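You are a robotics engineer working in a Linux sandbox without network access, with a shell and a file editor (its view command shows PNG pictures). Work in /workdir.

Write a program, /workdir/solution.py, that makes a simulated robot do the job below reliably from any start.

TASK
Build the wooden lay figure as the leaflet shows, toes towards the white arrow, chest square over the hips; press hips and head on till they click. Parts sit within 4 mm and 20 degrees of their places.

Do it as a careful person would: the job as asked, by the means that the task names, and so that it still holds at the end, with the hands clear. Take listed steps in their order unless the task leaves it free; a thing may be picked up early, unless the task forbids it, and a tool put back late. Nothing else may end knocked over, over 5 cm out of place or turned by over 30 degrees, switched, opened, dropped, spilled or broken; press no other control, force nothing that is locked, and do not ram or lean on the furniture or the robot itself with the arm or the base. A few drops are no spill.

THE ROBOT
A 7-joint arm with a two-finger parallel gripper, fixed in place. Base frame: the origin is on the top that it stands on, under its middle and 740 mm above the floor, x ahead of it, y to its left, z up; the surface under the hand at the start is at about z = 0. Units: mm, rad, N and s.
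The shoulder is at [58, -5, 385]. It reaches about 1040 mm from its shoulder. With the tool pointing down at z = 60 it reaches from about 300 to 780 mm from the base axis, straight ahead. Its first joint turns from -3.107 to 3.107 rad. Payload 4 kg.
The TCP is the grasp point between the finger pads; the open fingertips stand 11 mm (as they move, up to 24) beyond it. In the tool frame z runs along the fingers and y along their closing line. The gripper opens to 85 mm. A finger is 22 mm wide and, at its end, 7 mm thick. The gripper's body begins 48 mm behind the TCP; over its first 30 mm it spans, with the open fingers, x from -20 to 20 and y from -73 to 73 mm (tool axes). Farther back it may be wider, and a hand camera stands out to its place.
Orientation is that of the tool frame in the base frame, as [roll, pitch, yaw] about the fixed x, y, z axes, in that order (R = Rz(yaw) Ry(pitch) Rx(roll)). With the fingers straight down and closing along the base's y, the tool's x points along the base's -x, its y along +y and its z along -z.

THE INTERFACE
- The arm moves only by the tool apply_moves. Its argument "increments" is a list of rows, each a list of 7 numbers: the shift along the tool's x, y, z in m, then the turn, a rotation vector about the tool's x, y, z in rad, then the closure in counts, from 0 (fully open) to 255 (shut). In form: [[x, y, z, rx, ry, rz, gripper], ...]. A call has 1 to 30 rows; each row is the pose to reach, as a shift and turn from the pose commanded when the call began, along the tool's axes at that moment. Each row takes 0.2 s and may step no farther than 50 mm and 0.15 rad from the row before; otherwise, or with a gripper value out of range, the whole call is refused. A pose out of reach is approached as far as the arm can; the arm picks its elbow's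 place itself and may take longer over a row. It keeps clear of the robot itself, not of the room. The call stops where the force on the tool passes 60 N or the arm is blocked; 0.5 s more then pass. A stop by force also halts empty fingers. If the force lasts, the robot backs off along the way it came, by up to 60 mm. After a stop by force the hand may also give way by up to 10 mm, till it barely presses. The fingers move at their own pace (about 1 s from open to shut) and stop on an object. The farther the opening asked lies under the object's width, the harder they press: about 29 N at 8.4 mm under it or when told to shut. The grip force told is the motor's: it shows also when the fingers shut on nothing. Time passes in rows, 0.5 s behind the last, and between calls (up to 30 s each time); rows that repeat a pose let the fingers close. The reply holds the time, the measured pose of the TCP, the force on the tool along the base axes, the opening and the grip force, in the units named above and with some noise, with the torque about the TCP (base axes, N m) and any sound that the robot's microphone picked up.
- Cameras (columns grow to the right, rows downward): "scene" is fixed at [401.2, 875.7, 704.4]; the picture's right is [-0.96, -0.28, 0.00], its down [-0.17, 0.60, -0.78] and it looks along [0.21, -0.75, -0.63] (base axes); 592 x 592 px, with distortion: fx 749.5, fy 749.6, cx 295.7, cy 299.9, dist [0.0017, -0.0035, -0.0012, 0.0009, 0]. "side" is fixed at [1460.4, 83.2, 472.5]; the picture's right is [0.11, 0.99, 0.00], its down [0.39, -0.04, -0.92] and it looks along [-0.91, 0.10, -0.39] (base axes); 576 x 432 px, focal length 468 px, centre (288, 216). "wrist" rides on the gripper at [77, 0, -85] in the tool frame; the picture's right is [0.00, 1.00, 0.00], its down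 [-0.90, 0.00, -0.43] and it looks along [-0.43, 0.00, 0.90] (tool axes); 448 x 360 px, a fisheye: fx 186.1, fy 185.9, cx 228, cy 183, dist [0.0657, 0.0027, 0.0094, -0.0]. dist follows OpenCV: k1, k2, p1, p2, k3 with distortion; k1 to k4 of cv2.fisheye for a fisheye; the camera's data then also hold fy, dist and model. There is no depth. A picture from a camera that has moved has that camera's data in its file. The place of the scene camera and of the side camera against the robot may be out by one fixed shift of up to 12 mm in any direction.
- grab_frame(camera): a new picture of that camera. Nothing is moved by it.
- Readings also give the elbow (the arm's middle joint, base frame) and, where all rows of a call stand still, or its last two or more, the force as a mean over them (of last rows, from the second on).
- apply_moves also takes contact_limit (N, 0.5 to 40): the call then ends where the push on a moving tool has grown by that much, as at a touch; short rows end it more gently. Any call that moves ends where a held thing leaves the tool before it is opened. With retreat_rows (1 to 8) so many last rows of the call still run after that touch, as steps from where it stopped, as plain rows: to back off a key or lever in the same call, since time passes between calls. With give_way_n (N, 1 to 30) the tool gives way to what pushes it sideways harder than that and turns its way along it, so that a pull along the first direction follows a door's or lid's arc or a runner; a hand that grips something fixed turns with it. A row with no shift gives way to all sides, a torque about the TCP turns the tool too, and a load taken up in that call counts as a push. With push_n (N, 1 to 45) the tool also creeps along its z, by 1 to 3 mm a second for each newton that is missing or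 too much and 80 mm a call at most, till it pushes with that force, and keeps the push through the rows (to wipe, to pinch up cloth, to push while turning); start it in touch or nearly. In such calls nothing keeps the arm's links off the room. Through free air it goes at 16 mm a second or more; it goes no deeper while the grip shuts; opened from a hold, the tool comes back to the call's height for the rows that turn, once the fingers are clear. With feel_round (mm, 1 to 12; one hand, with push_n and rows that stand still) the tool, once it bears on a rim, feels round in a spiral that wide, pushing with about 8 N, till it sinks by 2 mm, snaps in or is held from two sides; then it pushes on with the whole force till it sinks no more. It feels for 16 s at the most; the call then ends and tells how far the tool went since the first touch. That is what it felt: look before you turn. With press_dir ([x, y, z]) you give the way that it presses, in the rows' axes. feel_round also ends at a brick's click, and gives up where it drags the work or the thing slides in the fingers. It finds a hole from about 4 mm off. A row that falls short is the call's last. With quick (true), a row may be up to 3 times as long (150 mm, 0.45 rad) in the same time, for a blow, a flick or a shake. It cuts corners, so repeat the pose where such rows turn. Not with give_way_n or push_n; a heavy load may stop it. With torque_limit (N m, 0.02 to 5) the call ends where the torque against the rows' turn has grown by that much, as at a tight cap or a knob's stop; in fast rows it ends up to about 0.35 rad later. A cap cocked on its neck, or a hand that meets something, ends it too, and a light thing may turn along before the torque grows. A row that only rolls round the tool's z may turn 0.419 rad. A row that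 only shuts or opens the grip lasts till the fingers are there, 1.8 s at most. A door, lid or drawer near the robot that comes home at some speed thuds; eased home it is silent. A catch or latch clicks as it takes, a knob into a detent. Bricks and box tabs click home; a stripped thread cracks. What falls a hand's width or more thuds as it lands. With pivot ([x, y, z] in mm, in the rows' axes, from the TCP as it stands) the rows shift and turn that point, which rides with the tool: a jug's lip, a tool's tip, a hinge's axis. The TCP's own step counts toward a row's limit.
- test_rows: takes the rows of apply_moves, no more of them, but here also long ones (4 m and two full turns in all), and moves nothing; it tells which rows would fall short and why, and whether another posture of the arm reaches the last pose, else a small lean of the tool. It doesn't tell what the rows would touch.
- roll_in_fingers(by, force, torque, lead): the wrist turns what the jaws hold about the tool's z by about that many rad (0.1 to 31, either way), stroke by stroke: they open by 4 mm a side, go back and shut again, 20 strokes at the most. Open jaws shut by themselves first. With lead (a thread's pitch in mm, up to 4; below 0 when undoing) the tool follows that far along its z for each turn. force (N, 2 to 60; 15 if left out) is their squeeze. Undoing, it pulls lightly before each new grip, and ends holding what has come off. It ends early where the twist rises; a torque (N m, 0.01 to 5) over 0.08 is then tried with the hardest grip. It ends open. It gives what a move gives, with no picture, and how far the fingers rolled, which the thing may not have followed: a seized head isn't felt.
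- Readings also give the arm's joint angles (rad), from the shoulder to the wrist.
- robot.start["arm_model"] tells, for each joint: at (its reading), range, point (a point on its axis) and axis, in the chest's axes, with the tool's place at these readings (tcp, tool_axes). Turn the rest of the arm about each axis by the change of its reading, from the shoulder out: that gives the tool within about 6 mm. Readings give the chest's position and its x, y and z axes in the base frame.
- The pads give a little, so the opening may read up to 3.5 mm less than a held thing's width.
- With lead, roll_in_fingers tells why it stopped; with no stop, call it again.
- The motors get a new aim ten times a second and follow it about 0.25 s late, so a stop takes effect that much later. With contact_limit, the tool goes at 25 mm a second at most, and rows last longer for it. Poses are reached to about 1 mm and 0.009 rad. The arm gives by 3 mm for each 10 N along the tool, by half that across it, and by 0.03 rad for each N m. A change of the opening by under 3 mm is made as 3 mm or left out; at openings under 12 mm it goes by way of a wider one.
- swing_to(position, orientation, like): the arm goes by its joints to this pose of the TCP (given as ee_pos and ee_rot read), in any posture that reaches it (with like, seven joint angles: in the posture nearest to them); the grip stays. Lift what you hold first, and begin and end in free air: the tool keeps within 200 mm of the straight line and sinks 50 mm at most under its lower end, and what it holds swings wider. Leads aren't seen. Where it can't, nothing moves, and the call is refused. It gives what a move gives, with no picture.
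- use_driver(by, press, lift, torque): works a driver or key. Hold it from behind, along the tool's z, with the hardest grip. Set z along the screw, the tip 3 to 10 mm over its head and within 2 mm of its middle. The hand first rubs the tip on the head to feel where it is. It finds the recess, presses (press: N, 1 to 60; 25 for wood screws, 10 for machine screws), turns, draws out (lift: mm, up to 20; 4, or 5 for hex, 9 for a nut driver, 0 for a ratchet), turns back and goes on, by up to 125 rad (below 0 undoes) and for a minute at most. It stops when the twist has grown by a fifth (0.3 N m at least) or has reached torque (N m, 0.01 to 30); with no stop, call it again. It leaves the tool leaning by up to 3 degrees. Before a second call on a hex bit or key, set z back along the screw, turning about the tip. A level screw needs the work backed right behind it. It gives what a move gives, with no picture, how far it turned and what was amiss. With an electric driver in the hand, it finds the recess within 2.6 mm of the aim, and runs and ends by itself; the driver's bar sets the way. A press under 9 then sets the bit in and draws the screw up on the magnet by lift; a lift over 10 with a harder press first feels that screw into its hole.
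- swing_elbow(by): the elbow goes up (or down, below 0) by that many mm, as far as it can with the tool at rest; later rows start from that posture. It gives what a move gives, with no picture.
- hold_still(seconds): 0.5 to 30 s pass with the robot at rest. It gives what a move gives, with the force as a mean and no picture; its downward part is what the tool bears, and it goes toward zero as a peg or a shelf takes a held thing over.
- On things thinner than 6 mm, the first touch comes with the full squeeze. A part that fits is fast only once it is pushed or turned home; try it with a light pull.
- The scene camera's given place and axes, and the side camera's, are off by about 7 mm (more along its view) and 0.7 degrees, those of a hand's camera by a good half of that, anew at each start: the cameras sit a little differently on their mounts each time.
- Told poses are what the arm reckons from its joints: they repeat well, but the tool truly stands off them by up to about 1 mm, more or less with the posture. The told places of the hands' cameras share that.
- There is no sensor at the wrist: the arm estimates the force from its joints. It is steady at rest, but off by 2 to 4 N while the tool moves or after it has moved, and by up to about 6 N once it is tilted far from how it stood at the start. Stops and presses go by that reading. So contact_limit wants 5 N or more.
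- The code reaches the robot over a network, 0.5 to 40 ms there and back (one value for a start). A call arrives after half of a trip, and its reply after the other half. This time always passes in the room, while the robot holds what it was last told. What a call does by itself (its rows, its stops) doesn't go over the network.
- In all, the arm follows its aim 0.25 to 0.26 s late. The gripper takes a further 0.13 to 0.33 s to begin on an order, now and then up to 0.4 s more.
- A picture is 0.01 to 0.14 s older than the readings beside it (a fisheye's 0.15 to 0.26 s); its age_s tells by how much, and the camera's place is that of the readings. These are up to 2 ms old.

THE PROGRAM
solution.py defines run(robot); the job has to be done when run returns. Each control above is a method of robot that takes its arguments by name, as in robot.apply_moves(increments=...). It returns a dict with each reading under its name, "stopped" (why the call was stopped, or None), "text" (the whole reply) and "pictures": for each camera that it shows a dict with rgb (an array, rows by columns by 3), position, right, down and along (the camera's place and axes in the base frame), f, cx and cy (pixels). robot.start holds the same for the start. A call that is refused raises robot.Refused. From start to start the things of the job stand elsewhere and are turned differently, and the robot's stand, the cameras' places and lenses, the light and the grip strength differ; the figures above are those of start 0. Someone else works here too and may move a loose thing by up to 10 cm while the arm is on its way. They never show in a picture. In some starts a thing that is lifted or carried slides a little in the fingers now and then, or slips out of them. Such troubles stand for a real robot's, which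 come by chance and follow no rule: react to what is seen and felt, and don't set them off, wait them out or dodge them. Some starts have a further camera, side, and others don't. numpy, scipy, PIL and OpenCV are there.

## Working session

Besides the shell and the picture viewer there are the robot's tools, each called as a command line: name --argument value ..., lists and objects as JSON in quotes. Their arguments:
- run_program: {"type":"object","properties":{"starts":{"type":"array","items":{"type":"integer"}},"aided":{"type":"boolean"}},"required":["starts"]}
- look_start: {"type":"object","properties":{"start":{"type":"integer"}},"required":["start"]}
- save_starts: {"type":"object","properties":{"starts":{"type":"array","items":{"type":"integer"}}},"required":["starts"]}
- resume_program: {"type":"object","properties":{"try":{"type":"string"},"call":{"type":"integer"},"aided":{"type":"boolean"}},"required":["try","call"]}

Start 0 reads:
clock: 0.0
ee_pos: [470.8, -271.7, 340.1]
ee_rot: [-3.141, 0.0, 3.141]
force: [0.0, 0.0, 0.0]
ft_torque: [0.0, 0.0, 0.0]
gripper_width: 85.2
gripper_force: 0.1
joint angles: [-0.34, 0.499, 0.393, 1.443, -0.195, 1.239, -2.388]
elbow: [250.0, -73.0, 752.9]
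chest position: [0.0, -0.0, 384.8]
chest axes: [[1.0, 0.0004, 0.0], [-0.0004, 1.0, 0.0], [0.0, 0.0, 1.0]]
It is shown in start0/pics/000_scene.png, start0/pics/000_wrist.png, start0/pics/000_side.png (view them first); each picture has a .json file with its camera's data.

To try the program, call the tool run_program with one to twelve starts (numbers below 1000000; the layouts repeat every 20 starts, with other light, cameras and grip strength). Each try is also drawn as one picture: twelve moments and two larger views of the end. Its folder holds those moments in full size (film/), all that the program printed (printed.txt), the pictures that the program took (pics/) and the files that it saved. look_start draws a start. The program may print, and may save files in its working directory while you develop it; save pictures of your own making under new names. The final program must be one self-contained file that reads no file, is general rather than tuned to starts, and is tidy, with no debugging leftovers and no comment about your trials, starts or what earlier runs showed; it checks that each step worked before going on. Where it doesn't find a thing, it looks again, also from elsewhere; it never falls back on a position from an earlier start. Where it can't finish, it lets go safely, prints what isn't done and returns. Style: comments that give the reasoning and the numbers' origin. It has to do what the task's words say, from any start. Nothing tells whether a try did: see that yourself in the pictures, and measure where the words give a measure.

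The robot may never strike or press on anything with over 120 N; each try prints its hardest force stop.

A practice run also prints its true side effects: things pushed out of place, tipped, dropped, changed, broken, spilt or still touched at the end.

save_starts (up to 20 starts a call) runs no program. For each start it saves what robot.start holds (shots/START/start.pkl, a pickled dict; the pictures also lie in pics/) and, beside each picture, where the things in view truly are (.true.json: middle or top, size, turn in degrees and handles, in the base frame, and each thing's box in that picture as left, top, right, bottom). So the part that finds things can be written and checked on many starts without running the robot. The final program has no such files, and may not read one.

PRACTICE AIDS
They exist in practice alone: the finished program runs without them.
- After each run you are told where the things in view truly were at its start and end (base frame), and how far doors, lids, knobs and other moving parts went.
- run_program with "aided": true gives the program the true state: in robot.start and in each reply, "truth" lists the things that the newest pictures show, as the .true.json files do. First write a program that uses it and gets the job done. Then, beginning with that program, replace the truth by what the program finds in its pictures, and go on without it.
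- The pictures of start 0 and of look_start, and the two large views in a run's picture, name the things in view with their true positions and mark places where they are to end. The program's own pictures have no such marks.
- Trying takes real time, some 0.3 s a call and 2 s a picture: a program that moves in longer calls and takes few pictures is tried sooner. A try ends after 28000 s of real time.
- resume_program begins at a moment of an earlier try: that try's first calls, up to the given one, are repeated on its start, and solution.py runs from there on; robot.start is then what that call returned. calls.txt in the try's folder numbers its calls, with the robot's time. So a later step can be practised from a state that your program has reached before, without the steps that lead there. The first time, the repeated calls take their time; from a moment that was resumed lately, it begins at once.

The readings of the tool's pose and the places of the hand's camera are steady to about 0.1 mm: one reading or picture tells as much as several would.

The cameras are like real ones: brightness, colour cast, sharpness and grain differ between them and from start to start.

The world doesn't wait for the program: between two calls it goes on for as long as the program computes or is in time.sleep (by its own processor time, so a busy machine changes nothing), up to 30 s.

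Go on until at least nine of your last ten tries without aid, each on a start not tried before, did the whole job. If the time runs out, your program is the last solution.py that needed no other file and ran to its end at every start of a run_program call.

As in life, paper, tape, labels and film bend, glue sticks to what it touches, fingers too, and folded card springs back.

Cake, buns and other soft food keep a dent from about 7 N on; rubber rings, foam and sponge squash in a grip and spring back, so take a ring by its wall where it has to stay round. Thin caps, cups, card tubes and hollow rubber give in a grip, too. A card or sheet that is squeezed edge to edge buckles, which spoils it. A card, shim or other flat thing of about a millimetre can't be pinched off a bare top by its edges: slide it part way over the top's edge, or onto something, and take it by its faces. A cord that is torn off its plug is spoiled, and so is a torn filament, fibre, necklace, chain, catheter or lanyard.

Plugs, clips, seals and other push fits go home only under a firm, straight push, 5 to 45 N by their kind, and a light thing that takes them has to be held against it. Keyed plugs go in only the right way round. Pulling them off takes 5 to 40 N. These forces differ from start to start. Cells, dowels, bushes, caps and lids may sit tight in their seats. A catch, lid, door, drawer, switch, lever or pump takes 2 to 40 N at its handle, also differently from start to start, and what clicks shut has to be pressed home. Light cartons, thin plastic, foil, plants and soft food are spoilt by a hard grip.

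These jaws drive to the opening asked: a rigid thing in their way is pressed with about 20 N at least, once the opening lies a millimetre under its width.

```bash
cd /workdir; ls -laR . | head -50; cat start0/pics/*.json; nproc; python3 -c "import cv2, scipy, numpy; print(cv2.__version__, scipy.__version__, numpy.__version__)"
```

```text
.:
total 16
drwxr-xr-x  4 agent agent 4096 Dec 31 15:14 .
drwxr-xr-x 22 root  root  4096 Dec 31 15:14 ..
drwxr-xr-x  2 agent agent 4096 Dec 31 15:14 pics
drwxr-xr-x  3 agent agent 4096 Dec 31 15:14 start0

./pics:
total 8
drwxr-xr-x 2 agent agent 4096 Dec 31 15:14 .
drwxr-xr-x 4 agent agent 4096 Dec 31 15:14 ..

./start0:
total 12
drwxr-xr-x 3 agent agent 4096 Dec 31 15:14 .
drwxr-xr-x 4 agent agent 4096 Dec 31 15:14 ..
drwxr-xr-x 2 agent agent 4096 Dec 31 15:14 pics

./start0/pics:
total 1236
drwxr-xr-x 2 agent agent   4096 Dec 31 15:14 .
drwxr-xr-x 3 agent agent   4096 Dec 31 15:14 ..
-rw-r--r-- 1 agent agent    272 Jan  1  1970 000_scene.json
-rw-r--r-- 1 agent agent 525287 Jan  1  1970 000_scene.png
-rw-r--r-- 1 agent agent    194 Jan  1  1970 000_side.json
-rw-r--r-- 1 agent agent 438692 Jan  1  1970 000_side.png
-rw-r--r-- 1 agent agent    267 Jan  1  1970 000_wrist.json
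-rw-r--r-- 1 agent agent 272817 Jan  1  1970 000_wrist.png
{"position": [401.2, 875.7, 704.4], "right": [-0.9614, -0.2752, 0.0], "down": [-0.1729, 0.604, -0.778], "along": [0.2141, -0.748, -0.6282], "f": 749.5, "cx": 295.7, "cy": 299.9, "fy": 749.6, "dist": [0.0017, -0.0035, -0.0012, 0.0009, 0], "model": "radial", "age_s": 0.077}{"position": [1460.4, 83.2, 472.5], "right": [0.1112, 0.9938, 0.0], "down": [0.3899, -0.0436, -0.9198], "along": [-0.9141, 0.1023, -0.3923], "f": 468.3, "cx": 288.0, "cy": 216.0, "age_s": 0.068}{"position": [393.4, -272.1, 424.9], "right": [-0.0021, 1.0, -0.0003], "down": [0.9027, 0.0021, 0.4303], "along": [0.4303, 0.0007, -0.9027], "f": 186.1, "cx": 228.0, "cy": 183.0, "fy": 185.9, "dist": [0.0657, 0.0027, 0.0094, -0.0], "model": "fisheye", "age_s": 0.186}2
4.12.0 1.16.1 2.3.5
```

View /workdir/start0/pics/000_scene.png

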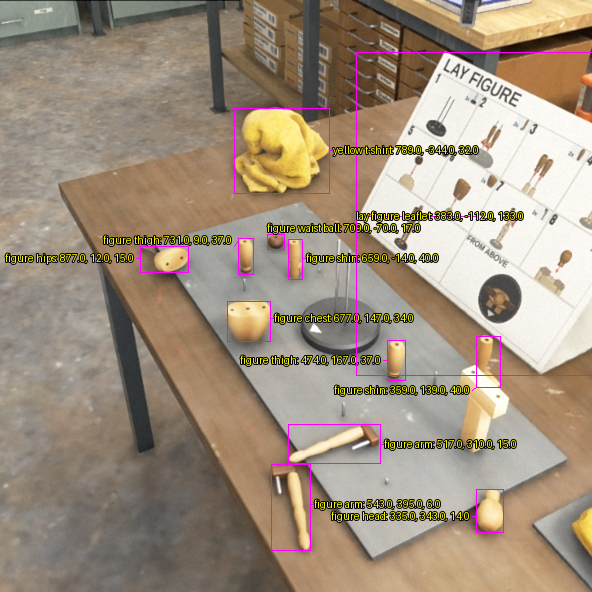

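View /workdir/start0/pics/000_wrist.png

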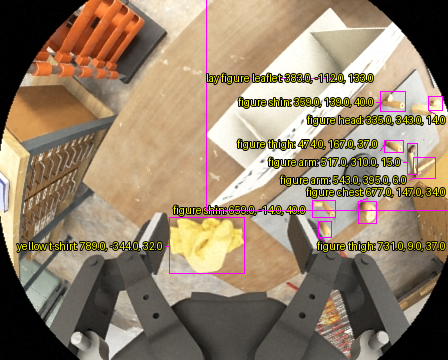

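View /workdir/start0/pics/000_side.png

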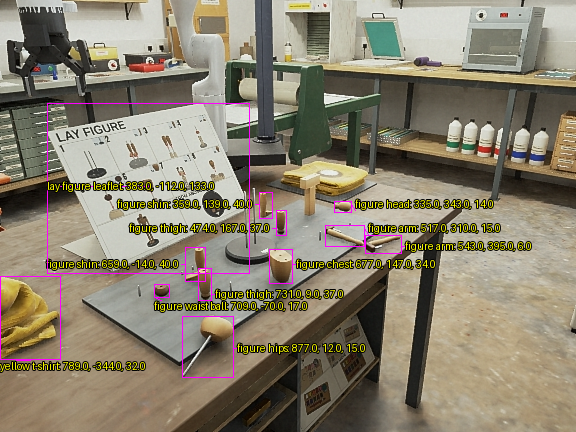

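save_starts --starts '[0,1,2,3,4,5,6,7,8,9,10,11,12,13,14,15,16,17,18,19]'

```text
shots/0: start.pkl, pics/000_scene.true.json, pics/000_wrist.true.json, pics/000_side.true.json
shots/1: start.pkl, pics/000_scene.true.json, pics/000_wrist.true.json, pics/000_side.true.json
shots/2: start.pkl, pics/000_scene.true.json, pics/000_wrist.true.json, pics/000_side.true.json
shots/3: start.pkl, pics/000_scene.true.json, pics/000_wrist.true.json, pics/000_side.true.json
shots/4: start.pkl, pics/000_scene.true.json, pics/000_wrist.true.json, pics/000_side.true.json
shots/5: start.pkl, pics/000_scene.true.json, pics/000_wrist.true.json, pics/000_side.true.json
shots/6: start.pkl, pics/000_scene.true.json, pics/000_wrist.true.json, pics/000_side.true.json
shots/7: start.pkl, pics/000_scene.true.json, pics/000_wrist.true.json, pics/000_side.true.json
shots/8: start.pkl, pics/000_scene.true.json, pics/000_wrist.true.json, pics/000_side.true.json
shots/9: start.pkl, pics/000_scene.true.json, pics/000_wrist.true.json, pics/000_side.true.json
shots/10: start.pkl, pics/000_scene.true.json, pics/000_wrist.true.json, pics/000_side.true.json
shots/11: start.pkl, pics/000_scene.true.json, pics/000_wrist.true.json, pics/000_side.true.json
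shots/12: start.pkl, pics/000_scene.true.json, pics/000_wrist.true.json, pics/000_side.true.json
shots/13: start.pkl, pics/000_scene.true.json, pics/000_wrist.true.json, pics/000_side.true.json
shots/14: start.pkl, pics/000_scene.true.json, pics/000_wrist.true.json, pics/000_side.true.json
shots/15: start.pkl, pics/000_scene.true.json, pics/000_wrist.true.json, pics/000_side.true.json
shots/16: start.pkl, pics/000_scene.true.json, pics/000_wrist.true.json, pics/000_side.true.json
shots/17: start.pkl, pics/000_scene.true.json, pics/000_wrist.true.json, pics/000_side.true.json
shots/18: start.pkl, pics/000_scene.true.json, pics/000_wrist.true.json, pics/000_side.true.json
shots/19: start.pkl, pics/000_scene.true.json, pics/000_wrist.true.json, pics/000_side.true.json
```

```bash
cd /workdir; ls shots/0 shots/0/pics; cat shots/0/pics/000_scene.true.json; echo; python3 -c "
import pickle
d=pickle.load(open('shots/0/start.pkl','rb'))
for k,v in d.items():
    if k=='pictures':
        for c,p in v.items(): print(c,{a:(b if a!='rgb' else b.shape) for a,b in p.items()})
    else: print(k,repr(v))
"; pip list 2>/dev/null; free -g
```

```text
shots/0:
pics
start.pkl

shots/0/pics:
000_scene.json
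000_scene.png
000_scene.true.json
000_side.json
000_side.png
000_side.true.json
000_wrist.json
000_wrist.png
000_wrist.true.json
{"time_s": 0.0, "things": [{"name": "figure shin", "centre": [659.0, -14.0, 40.0], "size": [18.0, 39.0, 62.0], "yaw": 5.0, "tilt": 0, "foot_top_z": [9.0, 71.0], "box": [288, 239, 302, 279]}, {"name": "figure thigh", "centre": [731.0, 9.0, 37.0], "size": [22.0, 22.0, 56.0], "yaw": 80.0, "tilt": 0, "foot_top_z": [9.0, 65.0], "box": [238, 238, 253, 274]}, {"name": "figure shin", "centre": [359.0, 139.0, 40.0], "size": [18.0, 39.0, 62.0], "yaw": -128.0, "tilt": 0, "foot_top_z": [9.0, 71.0], "box": [476, 336, 500, 387]}, {"name": "figure thigh", "centre": [474.0, 167.0, 37.0], "size": [22.0, 22.0, 56.0], "yaw": 123.0, "tilt": 0, "foot_top_z": [9.0, 65.0], "box": [387, 340, 405, 380]}, {"name": "figure waist ball", "centre": [709.0, -70.0, 17.0], "size": [27.0, 27.0, 16.0], "yaw": -115.0, "tilt": 0, "foot_top_z": [9.0, 25.0], "box": [267, 234, 284, 249]}, {"name": "figure chest", "centre": [677.0, 147.0, 34.0], "size": [58.0, 35.0, 50.0], "yaw": 24.0, "tilt": 0, "foot_top_z": [9.0, 59.0], "box": [227, 301, 270, 341]}, {"name": "figure arm", "centre": [543.0, 395.0, 6.0], "size": [31.0, 14.0, 106.0], "yaw": -155.0, "tilt": 89, "foot_top_z": [-2.0, 15.0], "box": [271, 464, 310, 550]}, {"name": "figure arm", "centre": [517.0, 310.0, 15.0], "size": [31.0, 14.0, 106.0], "yaw": -48.0, "tilt": 89, "foot_top_z": [6.0, 24.0], "box": [288, 424, 380, 463]}, {"name": "figure hips", "centre": [877.0, 12.0, 15.0], "size": [52.0, 31.0, 102.0], "yaw": 58.0, "tilt": 105, "foot_top_z": [-14.0, 44.0], "box": [140, 246, 188, 272]}, {"name": "figure head", "centre": [335.0, 343.0, 14.0], "size": [28.0, 28.0, 43.0], "yaw": -179.0, "tilt": 96, "foot_top_z": [-5.0, 34.0], "box":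 [476, 489, 503, 532]}, {"name": "lay figure leaflet", "centre": [383.0, -112.0, 133.0], "size": [420.0, 193.0, 265.0], "yaw": 138.0, "tilt": 0, "foot_top_z": [0.0, 265.0], "box": [356, 52, 596, 375]}, {"name": "yellow t-shirt", "centre": [789.0, -344.0, 32.0], "corners": [[806.0, -224.0, 4.0], [716.0, -270.0, 11.0], [743.0, -460.0, 12.0], [852.0, -435.0, 6.0]], "top_z": 108.0, "own_corners": [[718.0, -294.0, 2.0], [786.0, -335.0, 1.0], [753.0, -447.0, 1.0], [801.0, -251.0, 1.0]], "lies_open": 0.21, "neck": [833.0, -427.0, 2.0], "box": [234, 108, 329, 193]}]}
stopped None
text 'clock: 0.0\nee_pos: [470.8, -271.7, 340.1]\nee_rot: [-3.141, 0.0, 3.141]\nforce: [0.0, 0.0, 0.0]\nft_torque: [0.0, 0.0, 0.0]\ngripper_width: 85.2\ngripper_force: 0.1\njoint angles: [-0.34, 0.499, 0.393, 1.443, -0.195, 1.239, -2.388]\nelbow: [250.0, -73.0, 752.9]\nchest position: [0.0, -0.0, 384.8]\nchest axes: [[1.0, 0.0004, 0.0], [-0.0004, 1.0, 0.0], [0.0, 0.0, 1.0]]'
clock 0.0
ee_pos [470.8, -271.7, 340.1]
ee_rot [-3.141, 0.0, 3.141]
force [0.0, 0.0, 0.0]
ft_torque [0.0, 0.0, 0.0]
gripper_width 85.2
gripper_force 0.1
joint angles [-0.34, 0.499, 0.393, 1.443, -0.195, 1.239, -2.388]
elbow [250.0, -73.0, 752.9]
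chest position [0.0, -0.0, 384.8]
chest axes [[1.0, 0.0004, 0.0], [-0.0004, 1.0, 0.0], [0.0, 0.0, 1.0]]
scene {'position': array([401.2, 875.7, 704.4]), 'right': array([-0.9614, -0.2752,  0.    ]), 'down': array([-0.1729,  0.604 , -0.778 ]), 'along': array([ 0.2141, -0.748 , -0.6282]), 'f': 749.5, 'cx': 295.7, 'cy': 299.9, 'fy': 749.6, 'dist': array([ 0.0017, -0.0035, -0.0012,  0.0009,  0.    ]), 'model': 'radial', 'age_s': 0.077, 'rgb': (592, 592, 3)}
wrist {'position': array([ 393.4, -272.1,  424.9]), 'right': array([-2.1e-03,  1.0e+00, -3.0e-04]), 'down': array([0.9027, 0.0021, 0.4303]), 'along': array([ 4.303e-01,  7.000e-04, -9.027e-01]), 'f': 186.1, 'cx': 228.0, 'cy': 183.0, 'fy': 185.9, 'dist': array([ 0.0657,  0.0027,  0.0094, -0.    ]), 'model': 'fisheye', 'age_s': 0.186, 'rgb': (360, 448, 3)}
side {'position': array([1460.4,   83.2,  472.5]), 'right': array([0.1112, 0.9938, 0.    ]), 'down': array([ 0.3899, -0.0436, -0.9198]), 'along': array([-0.9141,  0.1023, -0.3923]), 'f': 468.3, 'cx': 288.0, 'cy': 216.0, 'age_s': 0.068, 'rgb': (432, 576, 3)}
arm_model {'at': [-0.34051, 0.49847, 0.39322, 1.44269, -0.19513, 1.23883, -2.38709], 'range': [[-3.05433, 3.05433], [-2.19911, 2.19911], [-3.05433, 3.05433], [0.03491, 2.53073], [-3.05433, 3.05433], [-2.04204, 2.04204], [-3.05433, 3.05433]], 'point': [[60.0, 0.0, -128.3], [58.2, -5.1, 0.0], [150.9, -44.7, 184.8], [249.7, -73.4, 368.4], [397.3, -203.5, 299.3], [470.4, -272.0, 264.8], [470.6, -271.9, 97.4]], 'axis': [[0.0, 0.0, 1.0], [0.334, 0.9426, 0.0], [-0.4507, 0.1597, -0.8783], [0.6257, 0.7582, -0.1832], [-0.6891, 0.6473, 0.3258], [0.6847, 0.7288, 0.0002], [-0.0003, 0.0, 1.0]], 'slides': [False, False, False, False, False, False, False], 'tcp': [470.6, -271.9, -44.7], 'tool_axes': [[-1.0, -0.0002, -0.0003], [-0.0002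, 1.0, 0.0], [0.0003, 0.0, -1.0]]}
               total        used        free      shared  buff/cache   available
Mem:               3           0           3           0           0           3
Swap:              0           0           0
```

```bash
cd /workdir; mkdir -p w; cat > w/mont.py <<'E'
import cv2,sys,numpy as np
def mont(files,out,cols,scale=1,labels=None):
    ims=[cv2.imread(f) if isinstance(f,str) else f for f in files]
    ims=[cv2.resize(i,None,fx=scale,fy=scale,interpolation=cv2.INTER_CUBIC) for i in ims]
    h=max(i.shape[0] for i in ims); w=max(i.shape[1] for i in ims)
    rows=(len(ims)+cols-1)//cols
    M=np.zeros((rows*h,cols*w,3),np.uint8)
    for k,i in enumerate(ims):
        r,c=divmod(k,cols); M[r*h:r*h+i.shape[0],c*w:c*w+i.shape[1]]=i
        if labels: cv2.putText(M,str(labels[k]),(c*w+5,r*h+20),0,0.6,(0,0,255),2)
    cv2.imwrite(out,M)
E
cd w; python3 -c "
from mont import *
import glob
for g in range(4):
    ss=list(range(g*6,min(20,g*6+6)))
    mont([f'../shots/{s}/pics/000_scene.png' for s in ss],f'm{g}.png',3,1,ss)
i=cv2.imread('../shots/0/pics/000_scene.png'); cv2.imwrite('a.png',cv2.resize(i,None,fx=2.5,fy=2.5,interpolation=cv2.INTER_CUBIC))
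"
```

```text
(no output)
```

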